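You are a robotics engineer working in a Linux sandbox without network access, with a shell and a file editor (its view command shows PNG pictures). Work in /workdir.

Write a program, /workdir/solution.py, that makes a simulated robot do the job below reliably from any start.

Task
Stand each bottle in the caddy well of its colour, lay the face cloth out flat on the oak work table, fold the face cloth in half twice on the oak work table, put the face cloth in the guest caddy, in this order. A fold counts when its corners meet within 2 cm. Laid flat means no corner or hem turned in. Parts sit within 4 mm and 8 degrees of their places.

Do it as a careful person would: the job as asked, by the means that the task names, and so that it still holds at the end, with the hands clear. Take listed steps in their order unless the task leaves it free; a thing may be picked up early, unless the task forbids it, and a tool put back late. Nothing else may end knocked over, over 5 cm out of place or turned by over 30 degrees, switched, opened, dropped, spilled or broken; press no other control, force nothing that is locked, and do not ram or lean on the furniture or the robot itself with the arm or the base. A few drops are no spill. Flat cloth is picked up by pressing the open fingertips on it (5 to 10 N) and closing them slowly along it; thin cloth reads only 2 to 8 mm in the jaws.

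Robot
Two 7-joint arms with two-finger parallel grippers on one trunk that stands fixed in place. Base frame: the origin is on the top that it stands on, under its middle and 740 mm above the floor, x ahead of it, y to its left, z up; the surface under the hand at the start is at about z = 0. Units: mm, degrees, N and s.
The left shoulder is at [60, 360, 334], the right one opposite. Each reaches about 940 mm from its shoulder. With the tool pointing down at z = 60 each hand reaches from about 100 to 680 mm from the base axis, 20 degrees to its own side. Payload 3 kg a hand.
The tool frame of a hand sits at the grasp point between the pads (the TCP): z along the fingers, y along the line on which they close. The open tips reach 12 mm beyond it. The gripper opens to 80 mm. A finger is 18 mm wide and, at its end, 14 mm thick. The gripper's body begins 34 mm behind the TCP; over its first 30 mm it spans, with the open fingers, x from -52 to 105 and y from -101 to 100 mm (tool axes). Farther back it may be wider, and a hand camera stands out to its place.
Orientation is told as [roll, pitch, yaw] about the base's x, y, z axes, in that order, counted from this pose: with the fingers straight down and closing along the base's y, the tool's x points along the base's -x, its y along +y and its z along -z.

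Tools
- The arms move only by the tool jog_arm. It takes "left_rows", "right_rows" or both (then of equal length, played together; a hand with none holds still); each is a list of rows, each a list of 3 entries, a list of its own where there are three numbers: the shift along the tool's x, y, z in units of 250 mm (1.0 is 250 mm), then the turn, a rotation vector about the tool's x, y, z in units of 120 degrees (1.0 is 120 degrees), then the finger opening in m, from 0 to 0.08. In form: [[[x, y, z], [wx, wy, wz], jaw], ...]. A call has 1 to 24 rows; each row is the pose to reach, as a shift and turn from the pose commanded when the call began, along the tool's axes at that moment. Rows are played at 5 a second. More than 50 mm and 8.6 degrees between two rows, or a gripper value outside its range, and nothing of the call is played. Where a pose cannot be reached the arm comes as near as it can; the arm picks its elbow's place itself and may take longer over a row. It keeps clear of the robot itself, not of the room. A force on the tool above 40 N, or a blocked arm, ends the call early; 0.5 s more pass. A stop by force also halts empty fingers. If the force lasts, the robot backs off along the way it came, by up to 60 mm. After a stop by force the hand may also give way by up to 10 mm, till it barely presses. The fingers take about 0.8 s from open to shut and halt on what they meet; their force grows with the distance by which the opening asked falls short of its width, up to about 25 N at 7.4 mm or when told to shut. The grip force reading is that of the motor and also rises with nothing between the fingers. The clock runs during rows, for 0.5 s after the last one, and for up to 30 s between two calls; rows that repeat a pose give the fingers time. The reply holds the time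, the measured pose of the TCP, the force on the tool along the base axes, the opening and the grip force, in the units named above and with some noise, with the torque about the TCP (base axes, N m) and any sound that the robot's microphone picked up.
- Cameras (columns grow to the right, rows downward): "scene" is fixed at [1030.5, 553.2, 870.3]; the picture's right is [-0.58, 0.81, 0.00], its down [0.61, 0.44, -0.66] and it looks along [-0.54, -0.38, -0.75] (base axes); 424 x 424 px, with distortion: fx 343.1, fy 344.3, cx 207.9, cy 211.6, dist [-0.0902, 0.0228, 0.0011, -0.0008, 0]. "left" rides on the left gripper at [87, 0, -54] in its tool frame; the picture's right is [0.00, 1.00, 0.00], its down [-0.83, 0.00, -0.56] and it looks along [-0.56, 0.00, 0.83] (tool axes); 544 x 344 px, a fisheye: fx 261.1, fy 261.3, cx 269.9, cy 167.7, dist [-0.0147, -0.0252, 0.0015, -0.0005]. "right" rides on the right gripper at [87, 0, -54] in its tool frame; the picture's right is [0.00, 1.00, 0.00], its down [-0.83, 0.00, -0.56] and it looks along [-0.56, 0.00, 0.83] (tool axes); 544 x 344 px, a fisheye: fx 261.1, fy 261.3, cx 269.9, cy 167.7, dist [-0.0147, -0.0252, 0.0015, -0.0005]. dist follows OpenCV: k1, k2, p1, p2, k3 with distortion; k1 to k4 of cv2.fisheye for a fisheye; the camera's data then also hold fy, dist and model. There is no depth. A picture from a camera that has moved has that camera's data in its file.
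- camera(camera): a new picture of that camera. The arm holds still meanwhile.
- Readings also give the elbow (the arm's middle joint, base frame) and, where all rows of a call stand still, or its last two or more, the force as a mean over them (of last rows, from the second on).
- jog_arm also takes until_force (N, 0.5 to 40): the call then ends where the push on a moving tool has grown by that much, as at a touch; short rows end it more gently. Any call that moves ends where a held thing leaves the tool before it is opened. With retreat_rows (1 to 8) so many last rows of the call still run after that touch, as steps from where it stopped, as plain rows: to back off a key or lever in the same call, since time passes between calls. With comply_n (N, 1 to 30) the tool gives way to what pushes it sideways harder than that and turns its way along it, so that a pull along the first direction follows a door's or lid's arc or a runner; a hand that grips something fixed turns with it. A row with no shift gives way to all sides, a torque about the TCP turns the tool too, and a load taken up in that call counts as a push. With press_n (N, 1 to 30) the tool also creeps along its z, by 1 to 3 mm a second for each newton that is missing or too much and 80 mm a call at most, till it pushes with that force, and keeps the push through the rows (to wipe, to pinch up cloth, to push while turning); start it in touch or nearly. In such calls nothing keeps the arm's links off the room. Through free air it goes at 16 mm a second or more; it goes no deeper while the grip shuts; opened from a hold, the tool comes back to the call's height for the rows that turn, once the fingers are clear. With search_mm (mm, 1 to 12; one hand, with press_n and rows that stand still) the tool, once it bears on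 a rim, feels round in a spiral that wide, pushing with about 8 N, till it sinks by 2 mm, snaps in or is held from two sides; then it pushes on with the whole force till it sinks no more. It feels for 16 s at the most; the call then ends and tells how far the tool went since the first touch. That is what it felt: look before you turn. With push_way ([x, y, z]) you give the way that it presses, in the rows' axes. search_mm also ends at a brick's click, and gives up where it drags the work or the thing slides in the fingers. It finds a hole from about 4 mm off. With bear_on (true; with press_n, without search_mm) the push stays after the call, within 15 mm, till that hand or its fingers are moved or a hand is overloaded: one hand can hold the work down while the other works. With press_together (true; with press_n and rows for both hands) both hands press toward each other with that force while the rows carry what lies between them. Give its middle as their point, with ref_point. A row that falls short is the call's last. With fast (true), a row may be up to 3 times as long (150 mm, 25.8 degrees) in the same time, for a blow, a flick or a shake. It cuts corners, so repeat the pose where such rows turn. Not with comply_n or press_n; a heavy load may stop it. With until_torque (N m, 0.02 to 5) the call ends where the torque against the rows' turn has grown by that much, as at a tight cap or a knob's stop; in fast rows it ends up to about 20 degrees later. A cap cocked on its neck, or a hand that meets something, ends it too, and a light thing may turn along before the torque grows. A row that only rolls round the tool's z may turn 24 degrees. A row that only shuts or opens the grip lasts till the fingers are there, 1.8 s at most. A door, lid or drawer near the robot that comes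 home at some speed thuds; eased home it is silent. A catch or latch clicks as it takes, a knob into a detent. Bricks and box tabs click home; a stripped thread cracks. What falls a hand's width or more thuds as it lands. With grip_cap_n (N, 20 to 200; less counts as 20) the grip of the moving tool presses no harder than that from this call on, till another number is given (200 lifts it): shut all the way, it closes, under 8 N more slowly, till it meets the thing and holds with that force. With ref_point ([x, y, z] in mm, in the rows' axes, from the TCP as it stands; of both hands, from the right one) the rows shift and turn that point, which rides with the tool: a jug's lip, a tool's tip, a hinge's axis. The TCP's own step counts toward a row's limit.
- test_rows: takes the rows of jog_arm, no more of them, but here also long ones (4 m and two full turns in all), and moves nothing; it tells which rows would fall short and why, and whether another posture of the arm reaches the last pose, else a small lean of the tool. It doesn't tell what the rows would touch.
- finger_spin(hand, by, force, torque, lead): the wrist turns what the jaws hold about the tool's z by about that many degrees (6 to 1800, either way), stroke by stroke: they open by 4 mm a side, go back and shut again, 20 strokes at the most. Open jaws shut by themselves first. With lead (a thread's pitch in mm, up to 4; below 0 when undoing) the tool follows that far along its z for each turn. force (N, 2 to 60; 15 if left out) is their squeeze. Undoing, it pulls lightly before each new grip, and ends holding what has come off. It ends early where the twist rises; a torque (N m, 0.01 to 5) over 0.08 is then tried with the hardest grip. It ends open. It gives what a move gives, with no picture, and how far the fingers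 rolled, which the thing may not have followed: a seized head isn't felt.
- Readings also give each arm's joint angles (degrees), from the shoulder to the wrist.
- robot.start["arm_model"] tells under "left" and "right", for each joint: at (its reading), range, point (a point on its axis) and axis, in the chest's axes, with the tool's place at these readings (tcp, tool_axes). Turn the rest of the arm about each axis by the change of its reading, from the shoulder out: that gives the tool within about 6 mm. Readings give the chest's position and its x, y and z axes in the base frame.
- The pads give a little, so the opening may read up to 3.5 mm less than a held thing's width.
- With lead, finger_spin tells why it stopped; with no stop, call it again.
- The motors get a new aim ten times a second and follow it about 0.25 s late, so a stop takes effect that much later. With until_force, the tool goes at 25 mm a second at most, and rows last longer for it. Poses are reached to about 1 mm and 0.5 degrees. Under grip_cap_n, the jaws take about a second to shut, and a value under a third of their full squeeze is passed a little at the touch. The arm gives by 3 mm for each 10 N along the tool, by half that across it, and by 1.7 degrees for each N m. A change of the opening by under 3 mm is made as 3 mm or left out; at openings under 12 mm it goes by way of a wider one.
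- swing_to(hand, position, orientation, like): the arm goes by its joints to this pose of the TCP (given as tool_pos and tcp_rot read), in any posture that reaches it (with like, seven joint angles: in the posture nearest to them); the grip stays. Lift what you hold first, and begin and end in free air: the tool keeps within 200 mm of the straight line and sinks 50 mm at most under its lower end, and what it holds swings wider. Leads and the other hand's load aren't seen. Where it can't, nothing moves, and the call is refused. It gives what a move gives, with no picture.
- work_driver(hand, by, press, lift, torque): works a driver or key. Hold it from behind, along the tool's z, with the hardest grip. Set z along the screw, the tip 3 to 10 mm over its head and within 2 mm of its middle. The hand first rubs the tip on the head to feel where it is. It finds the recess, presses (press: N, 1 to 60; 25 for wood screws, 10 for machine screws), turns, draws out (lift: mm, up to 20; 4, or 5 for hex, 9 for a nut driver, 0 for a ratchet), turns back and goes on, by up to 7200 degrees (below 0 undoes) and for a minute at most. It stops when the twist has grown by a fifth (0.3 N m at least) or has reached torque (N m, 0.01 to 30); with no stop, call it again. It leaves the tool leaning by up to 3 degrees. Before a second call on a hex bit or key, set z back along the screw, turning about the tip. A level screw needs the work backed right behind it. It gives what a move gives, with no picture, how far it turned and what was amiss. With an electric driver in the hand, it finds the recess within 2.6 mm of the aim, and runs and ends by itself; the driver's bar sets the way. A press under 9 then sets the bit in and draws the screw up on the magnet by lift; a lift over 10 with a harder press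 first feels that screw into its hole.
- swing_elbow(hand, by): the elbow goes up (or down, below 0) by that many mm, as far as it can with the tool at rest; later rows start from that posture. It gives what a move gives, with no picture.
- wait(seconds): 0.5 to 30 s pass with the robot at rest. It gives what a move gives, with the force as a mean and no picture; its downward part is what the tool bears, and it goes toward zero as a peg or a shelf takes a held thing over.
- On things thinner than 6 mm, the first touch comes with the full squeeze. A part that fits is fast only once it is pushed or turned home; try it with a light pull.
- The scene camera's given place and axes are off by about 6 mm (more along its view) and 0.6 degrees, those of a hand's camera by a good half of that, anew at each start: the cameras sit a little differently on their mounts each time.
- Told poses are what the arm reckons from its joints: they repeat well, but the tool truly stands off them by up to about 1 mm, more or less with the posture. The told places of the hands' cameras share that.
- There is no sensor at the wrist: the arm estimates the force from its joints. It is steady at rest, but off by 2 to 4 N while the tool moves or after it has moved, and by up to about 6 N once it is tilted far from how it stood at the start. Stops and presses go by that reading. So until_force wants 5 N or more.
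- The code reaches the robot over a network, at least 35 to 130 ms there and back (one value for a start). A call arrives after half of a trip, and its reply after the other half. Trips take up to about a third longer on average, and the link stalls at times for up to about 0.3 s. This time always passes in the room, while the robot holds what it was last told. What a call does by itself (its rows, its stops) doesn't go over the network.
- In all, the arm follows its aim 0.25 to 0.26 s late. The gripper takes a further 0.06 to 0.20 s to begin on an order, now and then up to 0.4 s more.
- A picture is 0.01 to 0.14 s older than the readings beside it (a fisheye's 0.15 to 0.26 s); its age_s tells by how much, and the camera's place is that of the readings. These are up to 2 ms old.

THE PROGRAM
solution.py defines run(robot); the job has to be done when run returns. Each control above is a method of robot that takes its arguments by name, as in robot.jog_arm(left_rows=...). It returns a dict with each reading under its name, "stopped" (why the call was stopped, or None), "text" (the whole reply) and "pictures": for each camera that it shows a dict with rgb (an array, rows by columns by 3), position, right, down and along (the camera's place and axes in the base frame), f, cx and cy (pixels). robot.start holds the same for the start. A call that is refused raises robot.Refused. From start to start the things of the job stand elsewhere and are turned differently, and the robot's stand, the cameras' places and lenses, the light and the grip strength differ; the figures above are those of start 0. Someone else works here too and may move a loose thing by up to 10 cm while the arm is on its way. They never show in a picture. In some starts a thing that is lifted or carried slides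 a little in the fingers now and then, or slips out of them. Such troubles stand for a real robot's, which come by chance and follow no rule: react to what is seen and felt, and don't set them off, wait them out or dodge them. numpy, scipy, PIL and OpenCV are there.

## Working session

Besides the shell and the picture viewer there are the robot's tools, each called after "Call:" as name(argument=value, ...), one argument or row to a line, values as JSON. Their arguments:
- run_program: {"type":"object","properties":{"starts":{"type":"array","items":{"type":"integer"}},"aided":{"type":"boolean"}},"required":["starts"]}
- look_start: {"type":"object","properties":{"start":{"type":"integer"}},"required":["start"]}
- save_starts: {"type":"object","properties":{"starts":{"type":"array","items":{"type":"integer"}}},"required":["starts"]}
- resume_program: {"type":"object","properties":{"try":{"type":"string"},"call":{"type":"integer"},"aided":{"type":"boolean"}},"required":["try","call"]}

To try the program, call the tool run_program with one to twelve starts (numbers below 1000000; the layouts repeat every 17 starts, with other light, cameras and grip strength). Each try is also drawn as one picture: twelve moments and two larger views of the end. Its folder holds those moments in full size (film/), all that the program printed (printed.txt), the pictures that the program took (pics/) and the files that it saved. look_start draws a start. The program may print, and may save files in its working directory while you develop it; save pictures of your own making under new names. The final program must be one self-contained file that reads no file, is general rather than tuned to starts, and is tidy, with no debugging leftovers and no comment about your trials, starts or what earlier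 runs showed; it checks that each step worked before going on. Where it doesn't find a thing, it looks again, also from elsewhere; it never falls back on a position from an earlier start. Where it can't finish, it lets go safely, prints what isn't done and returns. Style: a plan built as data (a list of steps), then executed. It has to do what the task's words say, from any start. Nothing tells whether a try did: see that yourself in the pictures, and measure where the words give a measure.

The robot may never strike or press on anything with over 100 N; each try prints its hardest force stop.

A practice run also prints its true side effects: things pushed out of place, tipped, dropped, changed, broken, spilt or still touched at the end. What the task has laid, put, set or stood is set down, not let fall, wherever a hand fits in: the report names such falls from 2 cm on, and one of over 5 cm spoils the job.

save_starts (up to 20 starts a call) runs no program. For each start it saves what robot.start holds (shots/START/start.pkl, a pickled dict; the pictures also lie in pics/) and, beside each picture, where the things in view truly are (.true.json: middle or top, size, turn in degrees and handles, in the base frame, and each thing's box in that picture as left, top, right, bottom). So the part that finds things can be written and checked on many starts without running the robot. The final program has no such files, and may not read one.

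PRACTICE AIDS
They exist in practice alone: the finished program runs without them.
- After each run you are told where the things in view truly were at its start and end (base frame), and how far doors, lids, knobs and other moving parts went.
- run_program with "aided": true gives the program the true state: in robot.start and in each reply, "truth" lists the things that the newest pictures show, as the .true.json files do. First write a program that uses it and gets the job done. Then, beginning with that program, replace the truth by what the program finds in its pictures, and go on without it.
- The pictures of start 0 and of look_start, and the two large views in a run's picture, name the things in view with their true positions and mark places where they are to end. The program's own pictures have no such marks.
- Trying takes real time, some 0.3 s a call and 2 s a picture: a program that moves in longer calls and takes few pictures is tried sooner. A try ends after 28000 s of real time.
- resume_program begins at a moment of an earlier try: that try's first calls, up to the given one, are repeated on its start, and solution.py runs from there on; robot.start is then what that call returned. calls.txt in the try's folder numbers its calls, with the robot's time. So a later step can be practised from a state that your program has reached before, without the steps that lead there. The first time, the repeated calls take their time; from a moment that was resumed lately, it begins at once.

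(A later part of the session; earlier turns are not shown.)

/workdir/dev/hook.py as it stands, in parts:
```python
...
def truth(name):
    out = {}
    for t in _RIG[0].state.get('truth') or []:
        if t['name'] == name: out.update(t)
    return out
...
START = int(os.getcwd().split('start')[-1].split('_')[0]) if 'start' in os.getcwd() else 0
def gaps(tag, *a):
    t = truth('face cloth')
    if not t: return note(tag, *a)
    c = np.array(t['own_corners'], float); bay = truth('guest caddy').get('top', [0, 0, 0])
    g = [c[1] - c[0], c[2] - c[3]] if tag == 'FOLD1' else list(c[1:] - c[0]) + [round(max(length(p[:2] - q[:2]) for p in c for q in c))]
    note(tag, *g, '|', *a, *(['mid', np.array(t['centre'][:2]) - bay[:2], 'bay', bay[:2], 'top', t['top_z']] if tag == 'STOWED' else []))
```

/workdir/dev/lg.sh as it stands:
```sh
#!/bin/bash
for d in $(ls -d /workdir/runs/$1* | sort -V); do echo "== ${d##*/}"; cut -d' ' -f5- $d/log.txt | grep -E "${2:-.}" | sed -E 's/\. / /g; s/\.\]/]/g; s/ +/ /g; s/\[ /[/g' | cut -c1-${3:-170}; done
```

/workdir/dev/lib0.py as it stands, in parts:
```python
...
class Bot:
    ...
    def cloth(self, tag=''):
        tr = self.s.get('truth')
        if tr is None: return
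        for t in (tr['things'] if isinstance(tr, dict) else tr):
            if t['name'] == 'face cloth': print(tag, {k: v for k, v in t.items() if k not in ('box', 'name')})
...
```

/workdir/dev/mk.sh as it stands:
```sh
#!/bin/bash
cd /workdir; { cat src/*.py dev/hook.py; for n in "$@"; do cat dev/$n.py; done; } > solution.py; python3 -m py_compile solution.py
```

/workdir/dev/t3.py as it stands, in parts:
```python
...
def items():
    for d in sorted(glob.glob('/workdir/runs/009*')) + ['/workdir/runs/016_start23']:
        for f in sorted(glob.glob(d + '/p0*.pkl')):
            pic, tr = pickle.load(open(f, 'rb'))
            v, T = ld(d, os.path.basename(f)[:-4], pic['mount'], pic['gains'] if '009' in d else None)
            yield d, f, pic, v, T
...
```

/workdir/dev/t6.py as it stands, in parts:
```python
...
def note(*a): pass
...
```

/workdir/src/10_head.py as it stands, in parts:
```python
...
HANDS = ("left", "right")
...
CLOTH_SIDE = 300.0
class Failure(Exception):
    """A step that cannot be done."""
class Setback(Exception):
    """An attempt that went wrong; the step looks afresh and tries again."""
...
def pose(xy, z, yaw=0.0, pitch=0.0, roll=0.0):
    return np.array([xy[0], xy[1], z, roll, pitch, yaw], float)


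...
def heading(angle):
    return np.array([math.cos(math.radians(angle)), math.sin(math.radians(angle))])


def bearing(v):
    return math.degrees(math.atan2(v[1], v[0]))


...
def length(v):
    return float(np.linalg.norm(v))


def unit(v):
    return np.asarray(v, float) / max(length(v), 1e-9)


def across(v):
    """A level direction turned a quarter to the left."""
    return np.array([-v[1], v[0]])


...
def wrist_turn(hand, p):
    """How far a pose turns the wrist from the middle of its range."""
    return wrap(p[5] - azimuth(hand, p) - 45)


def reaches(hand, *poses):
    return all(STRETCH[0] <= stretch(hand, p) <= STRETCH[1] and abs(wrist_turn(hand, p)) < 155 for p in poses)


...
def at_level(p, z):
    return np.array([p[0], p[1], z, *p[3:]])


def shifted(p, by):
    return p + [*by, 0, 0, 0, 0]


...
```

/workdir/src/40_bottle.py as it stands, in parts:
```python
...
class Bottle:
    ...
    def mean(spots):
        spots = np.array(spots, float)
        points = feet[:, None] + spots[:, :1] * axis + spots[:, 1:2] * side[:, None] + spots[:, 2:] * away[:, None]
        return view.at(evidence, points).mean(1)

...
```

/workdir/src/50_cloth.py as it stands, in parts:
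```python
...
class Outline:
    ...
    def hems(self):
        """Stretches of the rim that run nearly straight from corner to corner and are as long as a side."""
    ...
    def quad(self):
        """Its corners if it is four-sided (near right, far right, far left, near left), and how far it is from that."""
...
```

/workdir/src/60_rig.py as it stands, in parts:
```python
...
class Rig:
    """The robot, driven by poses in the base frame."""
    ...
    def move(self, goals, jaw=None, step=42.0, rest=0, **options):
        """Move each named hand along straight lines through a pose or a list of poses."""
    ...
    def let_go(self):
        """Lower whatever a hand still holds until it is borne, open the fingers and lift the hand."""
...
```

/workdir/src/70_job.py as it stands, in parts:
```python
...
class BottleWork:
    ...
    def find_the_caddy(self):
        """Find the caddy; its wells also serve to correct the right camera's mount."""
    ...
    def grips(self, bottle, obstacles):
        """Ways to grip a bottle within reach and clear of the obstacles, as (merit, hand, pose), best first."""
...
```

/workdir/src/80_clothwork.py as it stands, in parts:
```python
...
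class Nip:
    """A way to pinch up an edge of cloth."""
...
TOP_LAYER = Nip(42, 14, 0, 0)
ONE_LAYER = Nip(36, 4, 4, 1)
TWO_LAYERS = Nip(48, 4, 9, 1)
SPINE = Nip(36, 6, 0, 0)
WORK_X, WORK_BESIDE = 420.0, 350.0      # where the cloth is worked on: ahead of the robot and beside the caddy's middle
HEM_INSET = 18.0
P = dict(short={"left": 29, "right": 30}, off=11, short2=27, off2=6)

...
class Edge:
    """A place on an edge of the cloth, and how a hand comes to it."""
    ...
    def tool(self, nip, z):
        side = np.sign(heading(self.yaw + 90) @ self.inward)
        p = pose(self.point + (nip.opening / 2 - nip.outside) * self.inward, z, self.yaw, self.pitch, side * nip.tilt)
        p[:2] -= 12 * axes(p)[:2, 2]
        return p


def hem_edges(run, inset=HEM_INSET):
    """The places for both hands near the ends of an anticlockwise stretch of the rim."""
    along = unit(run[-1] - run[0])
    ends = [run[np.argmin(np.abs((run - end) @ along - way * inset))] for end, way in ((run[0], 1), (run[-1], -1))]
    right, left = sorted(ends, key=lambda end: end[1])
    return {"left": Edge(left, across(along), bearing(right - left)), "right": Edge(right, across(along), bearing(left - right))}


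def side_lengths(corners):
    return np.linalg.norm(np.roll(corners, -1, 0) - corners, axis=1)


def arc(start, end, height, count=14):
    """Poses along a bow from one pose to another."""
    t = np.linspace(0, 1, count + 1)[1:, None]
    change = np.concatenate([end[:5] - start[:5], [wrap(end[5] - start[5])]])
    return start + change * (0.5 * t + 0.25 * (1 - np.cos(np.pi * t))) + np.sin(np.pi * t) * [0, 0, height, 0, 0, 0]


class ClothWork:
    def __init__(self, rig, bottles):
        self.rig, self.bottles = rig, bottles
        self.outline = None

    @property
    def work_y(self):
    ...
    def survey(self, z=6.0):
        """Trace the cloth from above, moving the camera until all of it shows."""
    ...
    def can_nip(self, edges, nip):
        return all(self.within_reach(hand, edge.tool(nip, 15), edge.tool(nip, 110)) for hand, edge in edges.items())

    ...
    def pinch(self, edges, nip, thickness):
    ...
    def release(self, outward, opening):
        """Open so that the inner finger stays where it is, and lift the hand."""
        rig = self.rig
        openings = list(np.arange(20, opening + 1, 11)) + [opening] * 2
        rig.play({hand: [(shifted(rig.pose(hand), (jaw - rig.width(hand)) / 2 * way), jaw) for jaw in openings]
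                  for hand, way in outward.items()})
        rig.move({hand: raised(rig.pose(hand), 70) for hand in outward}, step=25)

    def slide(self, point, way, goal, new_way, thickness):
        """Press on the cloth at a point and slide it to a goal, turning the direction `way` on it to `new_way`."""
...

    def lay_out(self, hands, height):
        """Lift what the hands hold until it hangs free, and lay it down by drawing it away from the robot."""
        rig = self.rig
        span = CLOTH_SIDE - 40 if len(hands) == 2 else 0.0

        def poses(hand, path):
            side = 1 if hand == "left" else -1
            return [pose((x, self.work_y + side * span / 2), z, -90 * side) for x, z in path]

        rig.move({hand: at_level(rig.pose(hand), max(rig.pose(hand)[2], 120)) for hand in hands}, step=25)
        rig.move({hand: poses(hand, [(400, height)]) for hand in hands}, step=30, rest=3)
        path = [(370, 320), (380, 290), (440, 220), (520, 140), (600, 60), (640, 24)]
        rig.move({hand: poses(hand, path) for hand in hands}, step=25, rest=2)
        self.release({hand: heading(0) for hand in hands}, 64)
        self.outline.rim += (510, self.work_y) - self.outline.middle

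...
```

```bash
cd /workdir; python3 - <<'EOF'
s=open('src/80_clothwork.py').read()
s=s.replace('''SPINE = Nip(36, 6, 0, 0)
''','''FOUR_LAYERS = Nip(60, 5, 14, 1)
CORNER = Nip(48, 10, 0, 0)
''')
s=s.replace('P = dict(short={"left": 29, "right": 30}, off=11, short2=27, off2=6)','P = dict(left=28, right=34, off=3, wide=0, z=28, arc=80, short2=30, off2=3, share=0.44, twist=0, z2=38, arc2=80, high=80, end=-11, nip=FOUR_LAYERS)')
a=s.index('    def lay_out(self')
s=s[:a]+'''    def lay_out(self, grips, far, way, hanging):
        """Lift the cloth until it hangs free, and lay it down by drawing it along a way until its held end is at `far`.

        `grips` gives each hand's place beside that end, and its yaw.
        """
        rig = self.rig
        path = [(-0.86, 1.13), (-0.96, 1.06), (-0.93, 0.95), (-0.71, 0.7), (-0.43, 0.41), (-0.14, 0.13), (0.0, 0.0)]
        poses = {hand: [pose(far + aside * across(way) + along * hanging * way, 24 + up * hanging, yaw) for along, up in path]
                 for hand, (aside, yaw) in grips.items()}
        rig.move({hand: at_level(rig.pose(hand), 120) for hand in grips}, step=25)
        rig.move({hand: poses[hand][0] for hand in grips}, step=30, rest=3)
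        rig.move({hand: poses[hand][1:] for hand in grips}, step=25, rest=2)
        self.release({hand: way for hand in grips}, 64)
        self.outline.rim += far - 0.46 * hanging * way - self.outline.middle

    def draw_out_by_hem(self):
        """Lay the cloth out by the nearest hem, or slide that to where both hands reach it. False if neither can be done."""
        for hem in sorted(self.outline.hems(), key=lambda run: run[:, 0].mean()):
            edges = hem_edges(hem)
            inward = edges["left"].inward
            note("hem", hem[0], hem[-1], len(self.outline.hems()), self.can_nip(edges, TOP_LAYER))
            if self.can_nip(edges, TOP_LAYER):
                self.pinch(edges, TOP_LAYER, 25)
                aside = CLOTH_SIDE / 2 - 20
                self.lay_out({"left": (aside, -90), "right": (-aside, 90)}, np.array([640.0, self.work_y]), heading(0), 280)
                return True
            depth = ((self.outline.rim - hem[0]) @ inward).max()
            if depth < 0.65 * CLOTH_SIDE:
                self.slide((hem[0] + hem[-1]) / 2 + 50 * inward, bearing(inward), np.array([WORK_X, self.work_y]), 0.0, 30)
                return True
        return False

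    def draw_out_by_corner(self, attempt):
        """Hang the cloth up by the corner that juts out most and draw it out along its diagonal."""
        outline, options = self.outline, []
        for k in outline.corners():
            point, inward = outline.rim[k], outline.inward(12)[k]
            for hand, turn, pitch in itertools.product(HANDS, (90, -90), (0, 20)):
                edge = Edge(point, inward, bearing(inward) + turn, pitch)
                if self.can_nip({hand: edge}, CORNER):
                    merit = length(point - outline.middle) - pitch / 4 - 0.02 * abs(wrist_turn(hand, edge.tool(CORNER, 0)))
                    options.append((merit - 0.15 * length(point - self.laid_at) * 0 - 60 * (length(point - self.last_held) < 60), hand, edge, turn))
        if not options:
            raise Setback("no corner of the cloth is within reach")
        _, hand, edge, turn = max(options, key=lambda option: option[0])
        note("corner", hand, edge.point, edge.yaw, turn, "cloth")
        self.last_held = edge.point
        self.pinch({hand: edge}, CORNER, 25)
        side = 45 if (hand == "left") == (turn > 0) else -45
        side = next(s for s in (side, -side) if reaches(hand, *(pose((x, self.work_y + y * s / 45), 100, s + 180 + turn) for x, y in ((370, -130), (640, 130)))) or s != side)
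        far = np.array([510.0, self.work_y]) + 185 * heading(side)
        self.lay_out({hand: (0.0, side + 180 + turn)}, far, heading(side), 395)
        self.last_held = far + 25 * heading(side)

    def is_rectangle(self, depth, width, slack, rough):
        corners, misfit = self.outline.quad()
        note("quad", corners.round(1).tolist(), side_lengths(corners), misfit, "cloth")
        return misfit < rough and (np.abs(side_lengths(corners) - [depth, width] * 2) < slack).all()

    def fold_edges(self):
        """Where both hands take the far hem, and the matching places on the near hem."""
        near_right, far_right, far_left, near_left = self.outline.quad()[0]
        return hem_edges(self.outline.run(far_right, far_left)), hem_edges(self.outline.run(near_left, near_right))

    def spread(self):
        """Lay the cloth out flat where it can be folded."""
        by_hem = 0
        for attempt in range(16):
            self.survey()
            if self.is_rectangle(CLOTH_SIDE, CLOTH_SIDE, 8, 19) and all(self.can_nip(edges, ONE_LAYER) for edges in self.fold_edges()):
                return
            try:
                by_hem += 1
                if by_hem > 4 or not self.draw_out_by_hem():
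                    by_hem = 0
                    self.draw_out_by_corner(attempt)
            except Setback as setback:
                note("SETBACK", setback)
                self.rig.let_go()
        raise Failure("the cloth could not be laid flat")

    def fold_once(self):
        """Fold the far hem onto the near one."""
        rig = self.rig
        edges, targets = self.fold_edges()
        self.pinch(edges, ONE_LAYER, 8)
        ends = {hand: pose(edge.point + P[hand] * edge.inward + (P["off"] + P["wide"] * (1 if hand == "left" else -1)) * across(edge.inward), P["z"], edge.yaw)
                for hand, edge in targets.items()}
        rig.move({hand: arc(rig.pose(hand), ends[hand], P["arc"]) for hand in HANDS}, rest=2)
        self.release({hand: -edge.inward for hand, edge in targets.items()}, 64)
        self.outline.rim -= (75, 0)
        self.survey(10)
        ok = self.is_rectangle(CLOTH_SIDE / 2, CLOTH_SIDE, 14, 14)
        gaps("FOLD1", ok)

    def fold_again(self):
        """Fold the right end onto the left one."""
        rig = self.rig
        near_right, far_right, far_left, near_left = self.outline.quad()[0]
        start, end = (near + P["share"] * (far - near) for near, far in ((near_right, far_right), (near_left, far_left)))
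        way = unit(end - start)
        self.pinch({"right": Edge(start, way, bearing(way) - 90)}, TWO_LAYERS, 14)
        goal = pose(end - P["short2"] * way - P["off2"] * across(way), P["z2"], bearing(way) - 90 + P["twist"])
        rig.move({"right": arc(rig.pose("right"), goal, P["arc2"])}, rest=2)
        self.release({"right": way}, 75)
        self.outline.rim += 75 * way
        self.survey(15)
        ok = self.is_rectangle(154, 154, 14, 18)
        gaps("FOLD2", ok)

    def stow(self):
        """Slide the folded cloth beside the bay, then draw it over the wall by the edge where all its layers are joined."""
        rig, caddy = self.rig, self.bottles.caddy
        left = heading(caddy.yaw + 90)
        corners = self.outline.quad()[0]
        self.slide(corners.mean(0), bearing(corners[1:3].sum(0) - corners[::3].sum(0)), caddy.bay + 240 * left, caddy.yaw - 90, 30)
        corners = self.survey(15).quad()[0]
        gaps("SLID", True)
        self.pinch({"right": Edge(corners[:2].mean(0), left, caddy.yaw, 20)}, P["nip"], 30)
        here = rig.pose("right")
        way = caddy.bay - corners.mean(0) + P["end"] * left

        def at(share, aside, z):
            return at_level(shifted(here, share * way + aside * left), z)

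        high = P["high"]
        rig.move({"right": [at(0, -10, high), at(1, 70, high), at(1, 20, 0.5 * high + 20), at(1, 5, 40)]}, step=15, rest=2)
        self.release({"right": -0.3 * left}, 53)
        self.outline.rim += way
        self.survey(20)
        ok = self.is_rectangle(154, 154, 16, 20)
        gaps("STOWED", ok, self.outline.middle - caddy.bay)
'''
s=s.replace('''        self.outline = None
''','''        self.outline = None
        self.last_held = np.full(2, np.inf)
''').replace(" - 0.15 * length(point - self.laid_at) * 0","")
open('src/80_clothwork.py','w').write(s)
EOF
cat > dev/c3.py <<'EOF'
import json
WORK_BESIDE = 315.0
def own(): return np.array(truth('face cloth')['own_corners'], float)
def unfold2(self):
    rig = self.rig
    nr, fr, fl, nl = self.outline.quad()[0]
    way = unit(fr - fl); start = fl + 0.15 * (nl - fl) + 4 * way
    self.pinch({'right': Edge(start, way, bearing(way) + 90)}, Nip(44, 8, 0, 0), 25)
    rig.move({'right': arc(rig.pose('right'), pose(start + 272 * way, 30, bearing(way) + 90), 80)}, rest=2)
    self.release({'right': way}, 64)
    self.outline.rim += 75 * way
def run(robot):
    rig = Rig(robot); job = BottleWork(rig); cloth = ClothWork(rig, job)
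    job.find_the_caddy()
    R = np.random.RandomState(START); u = lambda a, b: round(R.uniform(a, b), 2)
    N = 6
    for cycle in range(N):
        P.update(left=u(25, 35), right=u(29, 39), off=u(-2, 8), wide=u(-2, 2), z=u(24, 32), arc=u(65, 105), short2=u(27, 35), off2=u(-2, 6), share=u(0.4, 0.5), z2=u(34, 42), arc2=u(65, 105))
        rec = dict(P, nip=0, start=START, cycle=cycle)
        try:
            cloth.spread(); rec['flat'] = own().tolist(); rec['pf'] = _N[0]
            cloth.fold_once(); rec['f1'] = own().tolist(); rec['p1'] = _N[0]
            cloth.fold_again(); rec['f2'] = own().tolist(); rec['p2'] = _N[0]
            if cycle < N - 1: unfold2(cloth)
            else:
                P['nip'], P['high'] = [(Nip(48, 5, 14, 1), 80), (Nip(70, 5, 14, 1), 80), (Nip(60, 5, 19, 1), 80), (Nip(60, 5, 14, 1), 110), (Nip(60, 5, 14, 0), 80), (Nip(60, 5, 14, 1), 65)][START % 6]
                cloth.stow()
        except Setback as e:
            note('SETBACK', e); rig.let_go()
        print(json.dumps(rec), file=open('rec.txt', 'a'))
EOF
dev/mk.sh c3
```

```text
(no output)
```

Call:
run_program(
  starts=[18,19,20,21,22,23],
  aided=true,
)

```text
start 18: the program crashed; ended at 496 s after 197 calls; force stops 1, the hardest at 40 N; side effects: none; picture: runs/020_start18/film.png
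truly, at the start (base frame, mm): after sun bottle middle [333.0, 292.0, 44.0], turned -104.0 degrees; bath foam bottle middle [408.0, 169.0, 44.0], turned -95.0 degrees; hand wash bottle middle [413.0, 289.0, 44.0], turned -86.0 degrees; bath salts bottle middle [328.0, 172.0, 37.0], turned -77.0 degrees; shampoo bottle middle [371.0, 231.0, 44.0], turned -68.0 degrees; face cloth middle [306.0, -154.0, 14.0], its own corners [[365.0, -41.0, 3.0], [281.0, 13.0, 3.0], [215.0, -264.0, 11.0], [313.0, -313.0, 35.0]], 41% lying open; oak work table top [303.0, -100.0, 0.0], turned -90.0 degrees; guest caddy top [291.0, -425.0, 5.0], turned -90.0 degrees; toiletries tray middle [371.0, 231.0, 6.0], turned -92.0 degrees
truly, at the end (base frame, mm): after sun bottle middle [333.0, 292.0, 44.0], turned -104.0 degrees; bath foam bottle middle [408.0, 169.0, 44.0], turned -95.0 degrees; hand wash bottle middle [413.0, 289.0, 44.0], turned -86.0 degrees; bath salts bottle middle [328.0, 172.0, 37.0], turned -77.0 degrees; shampoo bottle middle [371.0, 231.0, 44.0], turned -68.0 degrees; face cloth middle [402.0, -218.0, 22.0], its own corners [[465.0, -228.0, 13.0], [317.0, -236.0, 11.0], [373.0, -305.0, 6.0], [475.0, -267.0, 12.0]], 25% lying open; oak work table top [303.0, -100.0, 0.0], turned -90.0 degrees; guest caddy top [291.0, -424.0, 5.0], turned -90.0 degrees; guest caddy middle [329.0, -424.0, 14.0], turned -90.0 degrees; yellow t-shirt middle [591.0, -471.0, 32.0], its own corners (two of the hem, then the upper outer ends) [[512.0, -475.0, 1.0], [584.0, -467.0, 1.0], [640.0, -569.0, 1.0], [536.0, -394.0, 1.0]], the middle of its top edge [675.0, -493.0, 5.0], 20% lying open
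Traceback (most recent call last):
  File "solution.py", line 1365, in run
    cloth.spread(); rec['flat'] = own().tolist(); rec['pf'] = _N[0]
    ~~~~~~~~~~~~^^
  File "solution.py", line 1233, in spread
    self.survey()
    ~~~~~~~~~~~^^
  File "solution.py", line 1099, in survey
    outline = trace_cloth(self.bottles.look_from("right", lookout), z)
                          ~~~~~~~~~~~~~~~~~~~~~~^^^^^^^^^^^^^^^^^^
  File "solution.py", line 806, in look_from
    self.clear_way(hand)
    ~~~~~~~~~~~~~~^^^^^^
  File "solution.py", line 814, in clear_way
    self.rig.travel({other: PARK[other]}, 180, rest=0)
    ~~~~~~~~~~~~~~~^^^^^^^^^^^^^^^^^^^^^^^^^^^^^^^^^^^
  File "solution.py", line 738, in travel
    raise Failure("an arm could not get to its place")
<run_path>.Failure: an arm could not get to its place

start 19: the program crashed; ended at 570 s after 219 calls; force stops 0; side effects: none; picture: runs/020_start19/film.png
truly, at the start (base frame, mm): after sun bottle middle [377.0, 324.0, 44.0], turned -103.0 degrees; bath foam bottle middle [455.0, 202.0, 44.0], turned -94.0 degrees; hand wash bottle middle [481.0, 394.0, 39.0], turned -160.0 degrees; bath salts bottle middle [375.0, 204.0, 37.0], turned -76.0 degrees; shampoo bottle middle [416.0, 263.0, 44.0], turned -67.0 degrees; face cloth middle [364.0, -104.0, 14.0], its own corners [[428.0, 6.0, 3.0], [347.0, 65.0, 3.0], [267.0, -209.0, 11.0], [363.0, -264.0, 36.0]], 42% lying open; oak work table top [353.0, -50.0, 0.0], turned -90.0 degrees; guest caddy top [340.0, -375.0, 5.0], turned -90.0 degrees; toiletries tray middle [416.0, 263.0, 6.0], turned -91.0 degrees; yellow t-shirt middle [641.0, -421.0, 32.0], its own corners (two of the hem, then the upper outer ends) [[562.0, -426.0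, 1.0], [634.0, -417.0, 1.0], [690.0, -519.0, 1.0], [586.0, -344.0, 1.0]], the middle of its top edge [725.0, -443.0, 5.0], 20% lying open
truly, at the end (base frame, mm): after sun bottle middle [377.0, 324.0, 44.0], turned -103.0 degrees; bath foam bottle middle [455.0, 202.0, 44.0], turned -94.0 degrees; hand wash bottle middle [481.0, 394.0, 39.0], turned -160.0 degrees; bath salts bottle middle [375.0, 204.0, 37.0], turned -76.0 degrees; shampoo bottle middle [416.0, 263.0, 44.0], turned -67.0 degrees; face cloth middle [410.0, -175.0, 26.0], its own corners [[454.0, -261.0, 54.0], [445.0, -217.0, 4.0], [463.0, -94.0, 3.0], [421.0, -194.0, 8.0]], 22% lying open; oak work table top [353.0, -50.0, 0.0], turned -90.0 degrees; guest caddy top [559.0, -261.0, 20.0], turned 7.0 degrees; yellow t-shirt middle [642.0, -417.0, 26.0], its own corners (two of the hem, then the upper outer ends) [[562.0, -425.0, 1.0], [634.0, -418.0, 1.0], [693.0, -518.0, 1.0], [586.0, -344.0, 1.0]], the middle of its top edge [727.0, -444.0, 5.0], 20% lying open; guest caddy middle [555.0, -224.0, 28.0], turned 7.0 degrees
Traceback (most recent call last):
  File "solution.py", line 1365, in run
    cloth.spread(); rec['flat'] = own().tolist(); rec['pf'] = _N[0]
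    ~~~~~~~~~~~~^^
  File "solution.py", line 1233, in spread
    self.survey()
    ~~~~~~~~~~~^^
  File "solution.py", line 1099, in survey
    outline = trace_cloth(self.bottles.look_from("right", lookout), z)
                          ~~~~~~~~~~~~~~~~~~~~~~^^^^^^^^^^^^^^^^^^
  File "solution.py", line 806, in look_from
    self.clear_way(hand)
    ~~~~~~~~~~~~~~^^^^^^
  File "solution.py", line 814, in clear_way
    self.rig.travel({other: PARK[other]}, 180, rest=0)
    ~~~~~~~~~~~~~~~^^^^^^^^^^^^^^^^^^^^^^^^^^^^^^^^^^^
  File "solution.py", line 738, in travel
    raise Failure("an arm could not get to its place")
<run_path>.Failure: an arm could not get to its place

start 20: the program crashed; ended at 724 s after 275 calls; force stops 0; side effects: none; picture: runs/020_start20/film.png
truly, at the start (base frame, mm): after sun bottle middle [311.0, 320.0, 44.0], turned -100.0 degrees; bath foam bottle middle [396.0, 203.0, 44.0], turned -91.0 degrees; hand wash bottle middle [405.0, 411.0, 39.0], turned -153.0 degrees; bath salts bottle middle [316.0, 200.0, 37.0], turned -73.0 degrees; shampoo bottle middle [354.0, 262.0, 44.0], turned -64.0 degrees; face cloth middle [315.0, -39.0, 12.0], its own corners [[377.0, 72.0, 3.0], [297.0, 131.0, 3.0], [218.0, -146.0, 10.0], [332.0, -209.0, 3.0]], 42% lying open; oak work table top [303.0, -50.0, 0.0], turned -90.0 degrees; toiletries tray middle [354.0, 262.0, 6.0], turned -88.0 degrees; yellow t-shirt middle [591.0, -421.0, 32.0], its own corners (two of the hem, then the upper outer ends) [[512.0, -426.0, 1.0], [584.0, -417.0, 1.0], [640.0, -519.0, 1.0], [536.0, -344.0, 1.0]], the middle of its top edge [675.0, -443.0, 5.0], 20% lying open
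truly, at the end (base frame, mm): after sun bottle middle [311.0, 320.0, 44.0], turned -100.0 degrees; bath foam bottle middle [396.0, 203.0, 44.0], turned -91.0 degrees; hand wash bottle middle [405.0, 411.0, 39.0], turned -153.0 degrees; bath salts bottle middle [316.0, 200.0, 37.0], turned -73.0 degrees; shampoo bottle middle [354.0, 262.0, 44.0], turned -64.0 degrees; face cloth middle [401.0, -184.0, 24.0], its own corners [[367.0, -103.0, 3.0], [484.0, -190.0, 14.0], [478.0, -163.0, 7.0], [411.0, -159.0, 11.0]], 21% lying open; oak work table top [303.0, -50.0, 0.0], turned -90.0 degrees; guest caddy top [290.0, -375.0, 5.0], turned -90.0 degrees; guest caddy middle [328.0, -375.0, 14.0], turned -90.0 degrees; yellow t-shirt middle [591.0, -421.0, 32.0], its own corners (two of the hem, then the upper outer ends) [[512.0, -426.0, 1.0], [584.0, -417.0, 1.0], [640.0, -519.0, 1.0], [536.0, -344.0, 1.0]], the middle of its top edge [675.0, -443.0, 5.0], 20% lying open
Traceback (most recent call last):
  File "solution.py", line 1365, in run
    cloth.spread(); rec['flat'] = own().tolist(); rec['pf'] = _N[0]
    ~~~~~~~~~~~~^^
  File "solution.py", line 1233, in spread
    self.survey()
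    ~~~~~~~~~~~^^
  File "solution.py", line 1099, in survey
    outline = trace_cloth(self.bottles.look_from("right", lookout), z)
                          ~~~~~~~~~~~~~~~~~~~~~~^^^^^^^^^^^^^^^^^^
  File "solution.py", line 806, in look_from
    self.clear_way(hand)
    ~~~~~~~~~~~~~~^^^^^^
  File "solution.py", line 814, in clear_way
    self.rig.travel({other: PARK[other]}, 180, rest=0)
    ~~~~~~~~~~~~~~~^^^^^^^^^^^^^^^^^^^^^^^^^^^^^^^^^^^
  File "solution.py", line 738, in travel
    raise Failure("an arm could not get to its place")
<run_path>.Failure: an arm could not get to its place

start 21: the program crashed; ended at 476 s after 179 calls; force stops 0; side effects: none; picture: runs/020_start21/film.png
truly, at the start (base frame, mm): after sun bottle middle [363.0, 275.0, 44.0], turned -102.0 degrees; bath foam bottle middle [443.0, 155.0, 44.0], turned -93.0 degrees; hand wash bottle middle [462.0, 367.0, 39.0], turned -19.0 degrees; bath salts bottle middle [363.0, 155.0, 37.0], turned -75.0 degrees; shampoo bottle middle [403.0, 215.0, 44.0], turned -66.0 degrees; face cloth middle [411.0, -97.0, 12.0], its own corners [[455.0, 22.0, 3.0], [367.0, 68.0, 3.0], [332.0, -218.0, 10.0], [455.0, -262.0, 3.0]], 43% lying open; oak work table top [353.0, -100.0, 0.0], turned -90.0 degrees; guest caddy top [341.0, -425.0, 5.0], turned -90.0 degrees; toiletries tray middle [403.0, 215.0, 6.0], turned -90.0 degrees; guest caddy middle [378.0, -425.0, 14.0], turned -90.0 degrees; yellow t-shirt middle [641.0, -471.0, 32.0], its own corners (two of the hem, then the upper outer ends) [[562.0, -475.0, 1.0], [634.0, -467.0, 1.0], [690.0, -569.0, 1.0], [586.0, -394.0, 1.0]], the middle of its top edge [725.0, -493.0, 5.0], 20% lying open
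truly, at the end (base frame, mm): after sun bottle middle [363.0, 275.0, 44.0], turned -102.0 degrees; bath foam bottle middle [442.0, 155.0, 44.0], turned -97.0 degrees; hand wash bottle middle [462.0, 367.0, 39.0], turned -19.0 degrees; bath salts bottle middle [363.0, 155.0, 37.0], turned -75.0 degrees; shampoo bottle middle [403.0, 215.0, 44.0], turned -66.0 degrees; face cloth middle [403.0, -186.0, 23.0], its own corners [[401.0, -306.0, 29.0], [471.0, -234.0, 19.0], [501.0, -197.0, 7.0], [372.0, -179.0, 3.0]], 23% lying open; oak work table top [353.0, -100.0, 0.0], turned -90.0 degrees; guest caddy top [341.0, -425.0, 5.0], turned -90.0 degrees; guest caddy middle [378.0, -425.0, 14.0], turned -90.0 degrees; yellow t-shirt middle [641.0, -471.0, 32.0], its own corners (two of the hem, then the upper outer ends) [[562.0, -475.0, 1.0], [634.0, -467.0, 1.0], [690.0, -569.0, 1.0], [586.0, -394.0, 1.0]], the middle of its top edge [725.0, -493.0, 5.0], 20% lying open
Traceback (most recent call last):
  File "solution.py", line 1365, in run
    cloth.spread(); rec['flat'] = own().tolist(); rec['pf'] = _N[0]
    ~~~~~~~~~~~~^^
  File "solution.py", line 1233, in spread
    self.survey()
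    ~~~~~~~~~~~^^
  File "solution.py", line 1099, in survey
    outline = trace_cloth(self.bottles.look_from("right", lookout), z)
                          ~~~~~~~~~~~~~~~~~~~~~~^^^^^^^^^^^^^^^^^^
  File "solution.py", line 806, in look_from
    self.clear_way(hand)
    ~~~~~~~~~~~~~~^^^^^^
  File "solution.py", line 814, in clear_way
    self.rig.travel({other: PARK[other]}, 180, rest=0)
    ~~~~~~~~~~~~~~~^^^^^^^^^^^^^^^^^^^^^^^^^^^^^^^^^^^
  File "solution.py", line 738, in travel
    raise Failure("an arm could not get to its place")
<run_path>.Failure: an arm could not get to its place

start 22: the program crashed; ended at 381 s after 152 calls; force stops 0; side effects: none; picture: runs/020_start22/film.png
truly, at the start (base frame, mm): after sun bottle middle [370.0, 324.0, 44.0], turned -102.0 degrees; bath foam bottle middle [451.0, 205.0, 44.0], turned -93.0 degrees; hand wash bottle middle [440.0, 419.0, 39.0], turned 127.0 degrees; bath salts bottle middle [371.0, 204.0, 37.0], turned -75.0 degrees; shampoo bottle middle [411.0, 265.0, 44.0], turned -66.0 degrees; face cloth middle [344.0, -18.0, 12.0], its own corners [[411.0, 89.0, 3.0], [333.0, 152.0, 3.0], [242.0, -121.0, 10.0], [354.0, -189.0, 3.0]], 43% lying open; oak work table top [353.0, -50.0, 0.0], turned -90.0 degrees; guest caddy top [341.0, -375.0, 5.0], turned -90.0 degrees; toiletries tray middle [411.0, 265.0, 6.0], turned -90.0 degrees; yellow t-shirt middle [641.0, -421.0, 32.0], its own corners (two of the hem, then the upper outer ends) [[562.0, -425.0, 1.0], [634.0, -417.0, 1.0], [690.0, -519.0, 1.0], [586.0, -344.0, 1.0]], the middle of its top edge [725.0, -443.0, 5.0], 20% lying open
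truly, at the end (base frame, mm): after sun bottle middle [370.0, 324.0, 44.0], turned -102.0 degrees; bath foam bottle middle [452.0, 205.0, 44.0], turned -92.0 degrees; hand wash bottle middle [440.0, 419.0, 39.0], turned 127.0 degrees; bath salts bottle middle [371.0, 204.0, 37.0], turned -75.0 degrees; shampoo bottle middle [411.0, 265.0, 44.0], turned -66.0 degrees; face cloth middle [397.0, -137.0, 26.0], its own corners [[307.0, -160.0, 3.0], [385.0, -58.0, 64.0], [407.0, -184.0, 3.0], [472.0, -122.0, 6.0]], 21% lying open; oak work table top [353.0, -50.0, 0.0], turned -90.0 degrees; guest caddy top [341.0, -375.0, 5.0], turned -90.0 degrees; guest caddy middle [378.0, -375.0, 14.0], turned -90.0 degrees; yellow t-shirt middle [641.0, -421.0, 32.0], its own corners (two of the hem, then the upper outer ends) [[562.0, -425.0, 1.0], [634.0, -417.0, 1.0], [690.0, -519.0, 1.0], [586.0, -344.0, 1.0]], the middle of its top edge [725.0, -443.0, 5.0], 20% lying open
Traceback (most recent call last):
  File "solution.py", line 1365, in run
    cloth.spread(); rec['flat'] = own().tolist(); rec['pf'] = _N[0]
    ~~~~~~~~~~~~^^
  File "solution.py", line 1233, in spread
    self.survey()
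    ~~~~~~~~~~~^^
  File "solution.py", line 1099, in survey
    outline = trace_cloth(self.bottles.look_from("right", lookout), z)
                          ~~~~~~~~~~~~~~~~~~~~~~^^^^^^^^^^^^^^^^^^
  File "solution.py", line 806, in look_from
    self.clear_way(hand)
    ~~~~~~~~~~~~~~^^^^^^
  File "solution.py", line 814, in clear_way
    self.rig.travel({other: PARK[other]}, 180, rest=0)
    ~~~~~~~~~~~~~~~^^^^^^^^^^^^^^^^^^^^^^^^^^^^^^^^^^^
  File "solution.py", line 738, in travel
    raise Failure("an arm could not get to its place")
<run_path>.Failure: an arm could not get to its place

start 23: the program crashed; ended at 842 s after 323 calls; force stops 1, the hardest at 40 N; side effects: none; picture: runs/020_start23/film.png
truly, at the start (base frame, mm): after sun bottle middle [363.0, 325.0, 44.0], turned -102.0 degrees; bath foam bottle middle [443.0, 205.0, 44.0], turned -93.0 degrees; hand wash bottle middle [492.0, 422.0, 39.0], turned -167.0 degrees; bath salts bottle middle [363.0, 205.0, 37.0], turned -75.0 degrees; shampoo bottle middle [403.0, 265.0, 44.0], turned -66.0 degrees; face cloth middle [376.0, -90.0, 12.0], its own corners [[428.0, 26.0, 3.0], [343.0, 78.0, 3.0], [289.0, -205.0, 10.0], [402.0, -256.0, 6.0]], 42% lying open; oak work table top [353.0, -50.0, 0.0], turned -90.0 degrees; guest caddy top [340.0, -375.0, 5.0], turned -90.0 degrees; toiletries tray middle [403.0, 265.0, 6.0], turned -90.0 degrees; guest caddy middle [378.0, -375.0, 14.0], turned -90.0 degrees
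truly, at the end (base frame, mm): after sun bottle middle [363.0, 325.0, 44.0], turned -102.0 degrees; bath foam bottle middle [443.0, 205.0, 44.0], turned -94.0 degrees; hand wash bottle middle [492.0, 422.0, 39.0], turned -167.0 degrees; bath salts bottle middle [363.0, 205.0, 37.0], turned -75.0 degrees; shampoo bottle middle [403.0, 265.0, 44.0], turned -66.0 degrees; face cloth middle [410.0, -167.0, 22.0], its own corners [[309.0, -182.0, 9.0], [511.0, -204.0, 3.0], [387.0, -246.0, 9.0], [495.0, -95.0, 3.0]], 26% lying open; oak work table top [353.0, -50.0, 0.0], turned -90.0 degrees; guest caddy top [341.0, -374.0, 5.0], turned -90.0 degrees; guest caddy middle [379.0, -375.0, 14.0], turned -90.0 degrees; yellow t-shirt middle [641.0, -421.0, 32.0], its own corners (two of the hem, then the upper outer ends) [[562.0, -425.0, 1.0], [634.0, -417.0, 1.0], [690.0, -519.0, 1.0], [586.0, -344.0, 1.0]], the middle of its top edge [725.0, -443.0, 5.0], 20% lying open
Traceback (most recent call last):
  File "solution.py", line 1365, in run
    cloth.spread(); rec['flat'] = own().tolist(); rec['pf'] = _N[0]
    ~~~~~~~~~~~~^^
  File "solution.py", line 1233, in spread
    self.survey()
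    ~~~~~~~~~~~^^
  File "solution.py", line 1099, in survey
    outline = trace_cloth(self.bottles.look_from("right", lookout), z)
                          ~~~~~~~~~~~~~~~~~~~~~~^^^^^^^^^^^^^^^^^^
  File "solution.py", line 806, in look_from
    self.clear_way(hand)
    ~~~~~~~~~~~~~~^^^^^^
  File "solution.py", line 814, in clear_way
    self.rig.travel({other: PARK[other]}, 180, rest=0)
    ~~~~~~~~~~~~~~~^^^^^^^^^^^^^^^^^^^^^^^^^^^^^^^^^^^
  File "solution.py", line 738, in travel
    raise Failure("an arm could not get to its place")
<run_path>.Failure: an arm could not get to its place
```

```bash
cd /workdir; dev/lg.sh 020 "FOLD|hem|corner|SETB|!" 210 | sed 's/| True//; s/the commanded pose is now the measured one//' | grep -v "^quad" | awk '/^==/{n=0} {n++; print}' | cut -c1-200 | head -120
```

```text
== 020_start18
hem [281.22 10.53] [216.41 -265.24] 2 False 
hem [377.73 36.87] [361.31 -249.38] 2 True 
FOLD1 [2 3 13] [0 10 16]  
FOLD2 [1 3 6] [6 10 9] [7 -1 20] 12  
hem [388.16 52.87] [375.48 -249.44] 2 True 
FOLD1 [3 -5 19] [4 -1 15]  
FOLD2 [-2 -5 6] [0 6 9] [-5 -11 18] 18  
hem [529.55 -249.27] [507.84 49.37] 1 True 
hem [510.18 49.75] [503.68 -245.71] 2 True 
corner left [606.13 71.66] -16.84 90 cloth TRUE [[408, -126, 3], [596, 66, 27], [578, -109, 15], [655, -253, 30]] top 52.0 open 0.44
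hem [665.73 37.9 ] [400.42 -35.67] 1 False 
corner left [434.19 -304.68] -41.51 -90 cloth TRUE [[398, -33, 6], [655, 36, 25], [412, -119, 11], [432, -306, 3]] top 28.0 open 0.55
! jog_arm ['stopped in row 13 (left hand): the force on the tool passed its limit at 40 N (the readings are from after the stop); '] 
SETBACK the fingers closed on nothing 
hem [665.09 39.27] [399.95 -34.88] 1 False 
corner right [665.09 39.27] -233.7 -90 cloth TRUE [[398, -33, 6], [655, 36, 25], [412, -119, 11], [432, -305, 3]] top 28.0 open 0.55
corner left [378.97 -251.93] -41.51 -90 cloth TRUE [[524, -73, 3], [655, 35, 7], [465, -56, 11], [377, -254, 3]] top 35.0 open 0.43
! jog_arm ['left hand out of reach, approached as far as the arm can: row 19 (row 19: joint 7 at its end (1 is at the shoulder); short by 14.0 mm and 7.0 degrees)'] 
! jog_arm ['left hand out of reach, approached as far as the arm can: row 1 (row 1: joint 7 at its end (1 is at the shoulder); short by 11.0 mm and 7.0 degrees)'] 
! jog_arm ["left hand out of reach, approached as far as the arm can: row 5 (row 5: the arm would meet the robot's body; short by 17.0 mm and 2.0 degrees)"] 
! jog_arm ["left hand out of reach, approached as far as the arm can: row 2 (row 2: the arm would meet the robot's body; short by 42.0 mm and 5.0 degrees)"] 
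== 020_start19
hem [346.68 60.82] [269.33 -210.76] 2 False 
hem [378.41 83 ] [358.21 -199.47] 2 True 
FOLD1 [-3 -9 14] [8 0 15]  
FOLD2 [-5 -8 11] [8 8 7] [-4 -6 18] 21  
hem [519.06 -211.95] [532.98 81.66] 1 True 
hem [510.79 93.86] [502.69 -201.36] 2 True 
hem [451.67 5.46] [593.22 -238.66] 1 True 
hem [419.13 63.1 ] [462.83 -231.91] 2 True 
corner left [358.29 80.38] 49.51 90 cloth TRUE [[356, 86, 5], [656, 90, 6], [679, -197, 3], [381, -214, 3]] top 10.0 open 1.0
corner left [402.68 -241.23] -22.5 -90 cloth TRUE [[655, 83, 4], [538, -7, 3], [399, -237, 3], [465, 4, 3]] top 34.0 open 0.42
SETBACK the fingers closed on nothing 
corner left [654.14 77.7 ] -37.59 90 cloth TRUE [[655, 83, 4], [538, -7, 3], [390, -235, 3], [465, 4, 3]] top 33.0 open 0.42
corner right [325.74 -150.85] 121.84 90 cloth TRUE [[658, 88, 21], [543, -77, 3], [327, -154, 5], [430, 17, 3]] top 33.0 open 0.59
corner left [435.32 -260.39] -24.0 -90 cloth TRUE [[431, -257, 15], [496, -30, 4], [659, 86, 11], [536, -85, 3]] top 33.0 open 0.45
SETBACK the fingers closed on nothing 
corner right [663.33 79.02] -244.76 -90 cloth TRUE [[432, -255, 15], [496, -30, 4], [659, 86, 11], [536, -85, 3]] top 33.0 open 0.45
corner left [447.76 -264.83] -31.43 -90 cloth TRUE [[443, -255, 27], [510, -19, 2], [644, 90, 3], [534, -51, 3]] top 33.0 open 0.52
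! jog_arm ['left hand out of reach, approached as far as the arm can: row 18 (row 18: joint 7 at its end (1 is at the shoulder); short by 17.0 mm and 8.0 degrees)'] 
! jog_arm ['left hand out of reach, approached as far as the arm can: row 1 (row 1: joint 7 at its end (1 is at the shoulder); short by 12.0 mm and 6.0 degrees)'] 
! jog_arm ['heard: thud'] 
! jog_arm ["left hand out of reach, approached as far as the arm can: row 7 (row 7: the arm would meet the robot's body; short by 39.0 mm and 5.0 degrees)"] 
! jog_arm ["left hand out of reach, approached as far as the arm can: row 2 (row 2: the arm would meet the robot's body; short by 41.0 mm and 5.0 degrees)"] 
== 020_start20
hem [297.23 129.46] [219.15 -145.71] 2 False 
hem [380.65 86.49] [358.72 -198.19] 2 True 
FOLD1 [3 3 11] [7 6 15]  
FOLD2 [4 3 4] [5 11 8] [1 0 18] 12  
hem [531.45 -207.7 ] [534.87 88.82] 1 True 
hem [492.85 85.23] [510.53 -211.26] 2 True 
! jog_arm ['stopped in row 10 (right hand): the held thing left the tool; '] 
SETBACK the fingers closed on nothing 
hem [499.67 77.35] [500.35 -211.52] 2 True 
SETBACK the fingers closed on nothing 
hem [503.3 75.31] [494.69 -211.81] 2 True 
SETBACK the fingers closed on nothing 
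corner right [627.22 -232.47] 37.55 -90 cloth TRUE [[509, 82, 3], [538, 86, 11], [572, -104, 14], [484, -209, 4]] top 32.0 open 0.53
hem [656.19 93.9 ] [369.54 4.61] 2 False 
hem [383.52 94.81] [333.39 -182 ] 2 True 
hem [503.05 71.95] [511.89 -227.14] 2 True 
hem [373.14 93.01] [378.65 -205.08] 4 True 
FOLD1 [12 13 5] [13 9 10]  
FOLD2 [11 0 -9] [5 -25 -6] [-6 -33 -11] 37  
hem [387.49 80.47] [376.14 -211.07] 3 True 
corner right [668.44 -203.6 ] 43.96 -90 cloth TRUE [[670, -209, 30], [463, -44, 3], [613, 136, 3], [408, -70, 3]] top 33.0 open 0.53
corner right [655.79 86.04] -230.75 -90 cloth TRUE [[662, 89, 16], [545, -66, 6], [361, -188, 8], [536, -140, 3]] top 44.0 open 0.39
corner left [345.61 -173.72] -57.8 -90 cloth TRUE [[648, 103, 14], [560, -65, 3], [345, -176, 8], [552, -82, 3]] top 42.0 open 0.48
! jog_arm ['left hand out of reach, approached as far as the arm can: row 22 (row 22: joint 7 at its end (1 is at the shoulder); short by 10.0 mm and 6.0 degrees)'] 
! jog_arm ['left hand out of reach, approached as far as the arm can: row 1 (row 1: joint 7 at its end (1 is at the shoulder); short by 10.0 mm and 7.0 degrees)'] 
! jog_arm ["left hand out of reach, approached as far as the arm can: row 6 (row 6: the arm would meet the robot's body; short by 18.0 mm and 2.0 degrees)"] 
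! jog_arm ["left hand out of reach, approached as far as the arm can: row 2 (row 2: the arm would meet the robot's body; short by 42.0 mm and 5.0 degrees)"] 
== 020_start21
hem [365.77 65.68] [333.57 -217.38] 2 False 
hem [380.11 36.44] [362.5 -247.89] 2 True 
hem [375.6 47.43] [360.52 -246.04] 4 True 
hem [380.86 27.28] [384.95 -268.99] 4 True 
FOLD1 [8 -2 18] [7 10 19]  
FOLD2 [2 -1 9] [8 8 8] [4 -1 26] 11  
hem [526.14 -262.64] [520.68 33.89] 1 True 
! jog_arm ['stopped in row 11 (left hand): the held thing left the tool; '] 
hem [494.35 43.37] [503.92 -255.15] 2 True 
SETBACK the fingers closed on nothing 
hem [501.77 36.23] [499.55 -255.11] 2 True 
SETBACK the fingers closed on nothing 
hem [504.75 35.32] [502.44 -255.22] 2 True 
SETBACK the fingers closed on nothing 
corner right [643.22 -272.19] 41.69 -90 cloth TRUE [[509, 40, 3], [543, 46, 16], [575, -146, 15], [497, -255, 3]] top 35.0 open 0.53
corner left [393.02 -153.91] -43.03 -90 cloth TRUE [[447, -165, 9], [392, -154, 10], [545, -36, 14], [672, -103, 3]] top 34.0 open 0.49
! jog_arm ['left hand out of reach, approached as far as the arm can: row 19 (row 19: joint 7 at its end (1 is at the shoulder); short by 6.0 mm and 3.0 degrees)'] 
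! jog_arm ['left hand out of reach, approached as far as the arm can: row 1 (row 1: joint 7 at its end (1 is at the shoulder); short by 12.0 mm and 6.0 degrees)'] 
! jog_arm ["left hand out of reach, approached as far as the arm can: row 5 (row 5: the arm would meet the robot's body; short by 21.0 mm and 3.0 degrees)"] 
! jog_arm ["left hand out of reach, approached as far as the arm can: row 2 (row 2: the arm would meet the robot's body; short by 41.0 mm and 5.0 degrees)"] 
== 020_start22
hem [333.42 152.08] [245.31 -120.11] 2 False 
hem [380.46 87 ] [360.28 -197.54] 2 True 
FOLD1 [1 -3 13] [5 3 6]  
FOLD2 [0 -2 7] [5 13 7] [1 3 19] 16  
hem [512.58 -199.51] [527.67 98.95] 1 True 
hem [498.57 90.78] [514.64 -205.14] 2 True 
! jog_arm ['stopped in row 3 (left hand): the held thing left the tool; '] 
SETBACK it slipped out of the fingers 
hem [477.93 71.31] [486.04 -210.57] 2 True 
SETBACK the fingers closed on nothing 
hem [486.58 75.61] [486.46 -217.69] 2 True 
! jog_arm ['stopped in row 3 (left hand): the held thing left the tool; '] 
SETBACK it slipped out of the fingers 
corner right [610.79 -239.51] 42.31 -90 cloth TRUE [[464, 65, 3], [489, 70, 13], [547, -114, 14], [467, -226, 3]] top 32.0 open 0.52
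corner left [415.12 -122.85] -29.05 -90 cloth TRUE [[414, -126, 3], [446, -135, 10], [531, 83, 3], [614, -14, 16]] top 42.0 open 0.41
! jog_arm ['left hand out of reach, approached as far as the arm can: row 18 (row 18: joint 7 at its end (1 is at the shoulder); short by 7.0 mm and 3.0 degrees)'] 
! jog_arm ['left hand out of reach, approached as far as the arm can: row 1 (row 1: joint 7 at its end (1 is at the shoulder); short by 13.0 mm and 6.0 degrees)'] 
! jog_arm ["left hand out of reach, approached as far as the arm can: row 7 (row 7: the arm would meet the robot's body; short by 34.0 mm and 5.0 degrees)"] 
! jog_arm ["left hand out of reach, approached as far as the arm can: row 2 (row 2: the arm would meet the robot's body; short by 41.0 mm and 6.0 degrees)"] 
== 020_start23
hem [343.99 76.48] [292.2 -204.81] 2 False 
hem [378.62 85.55] [359.62 -199.4 ] 2 True 
FOLD1 [4 0 12] [10 5 15]  
FOLD2 [3 1 6] [11 14 6] [3 2 17] 18  
hem [392.67 108.54] [352.71 -184.08] 2 True 
```

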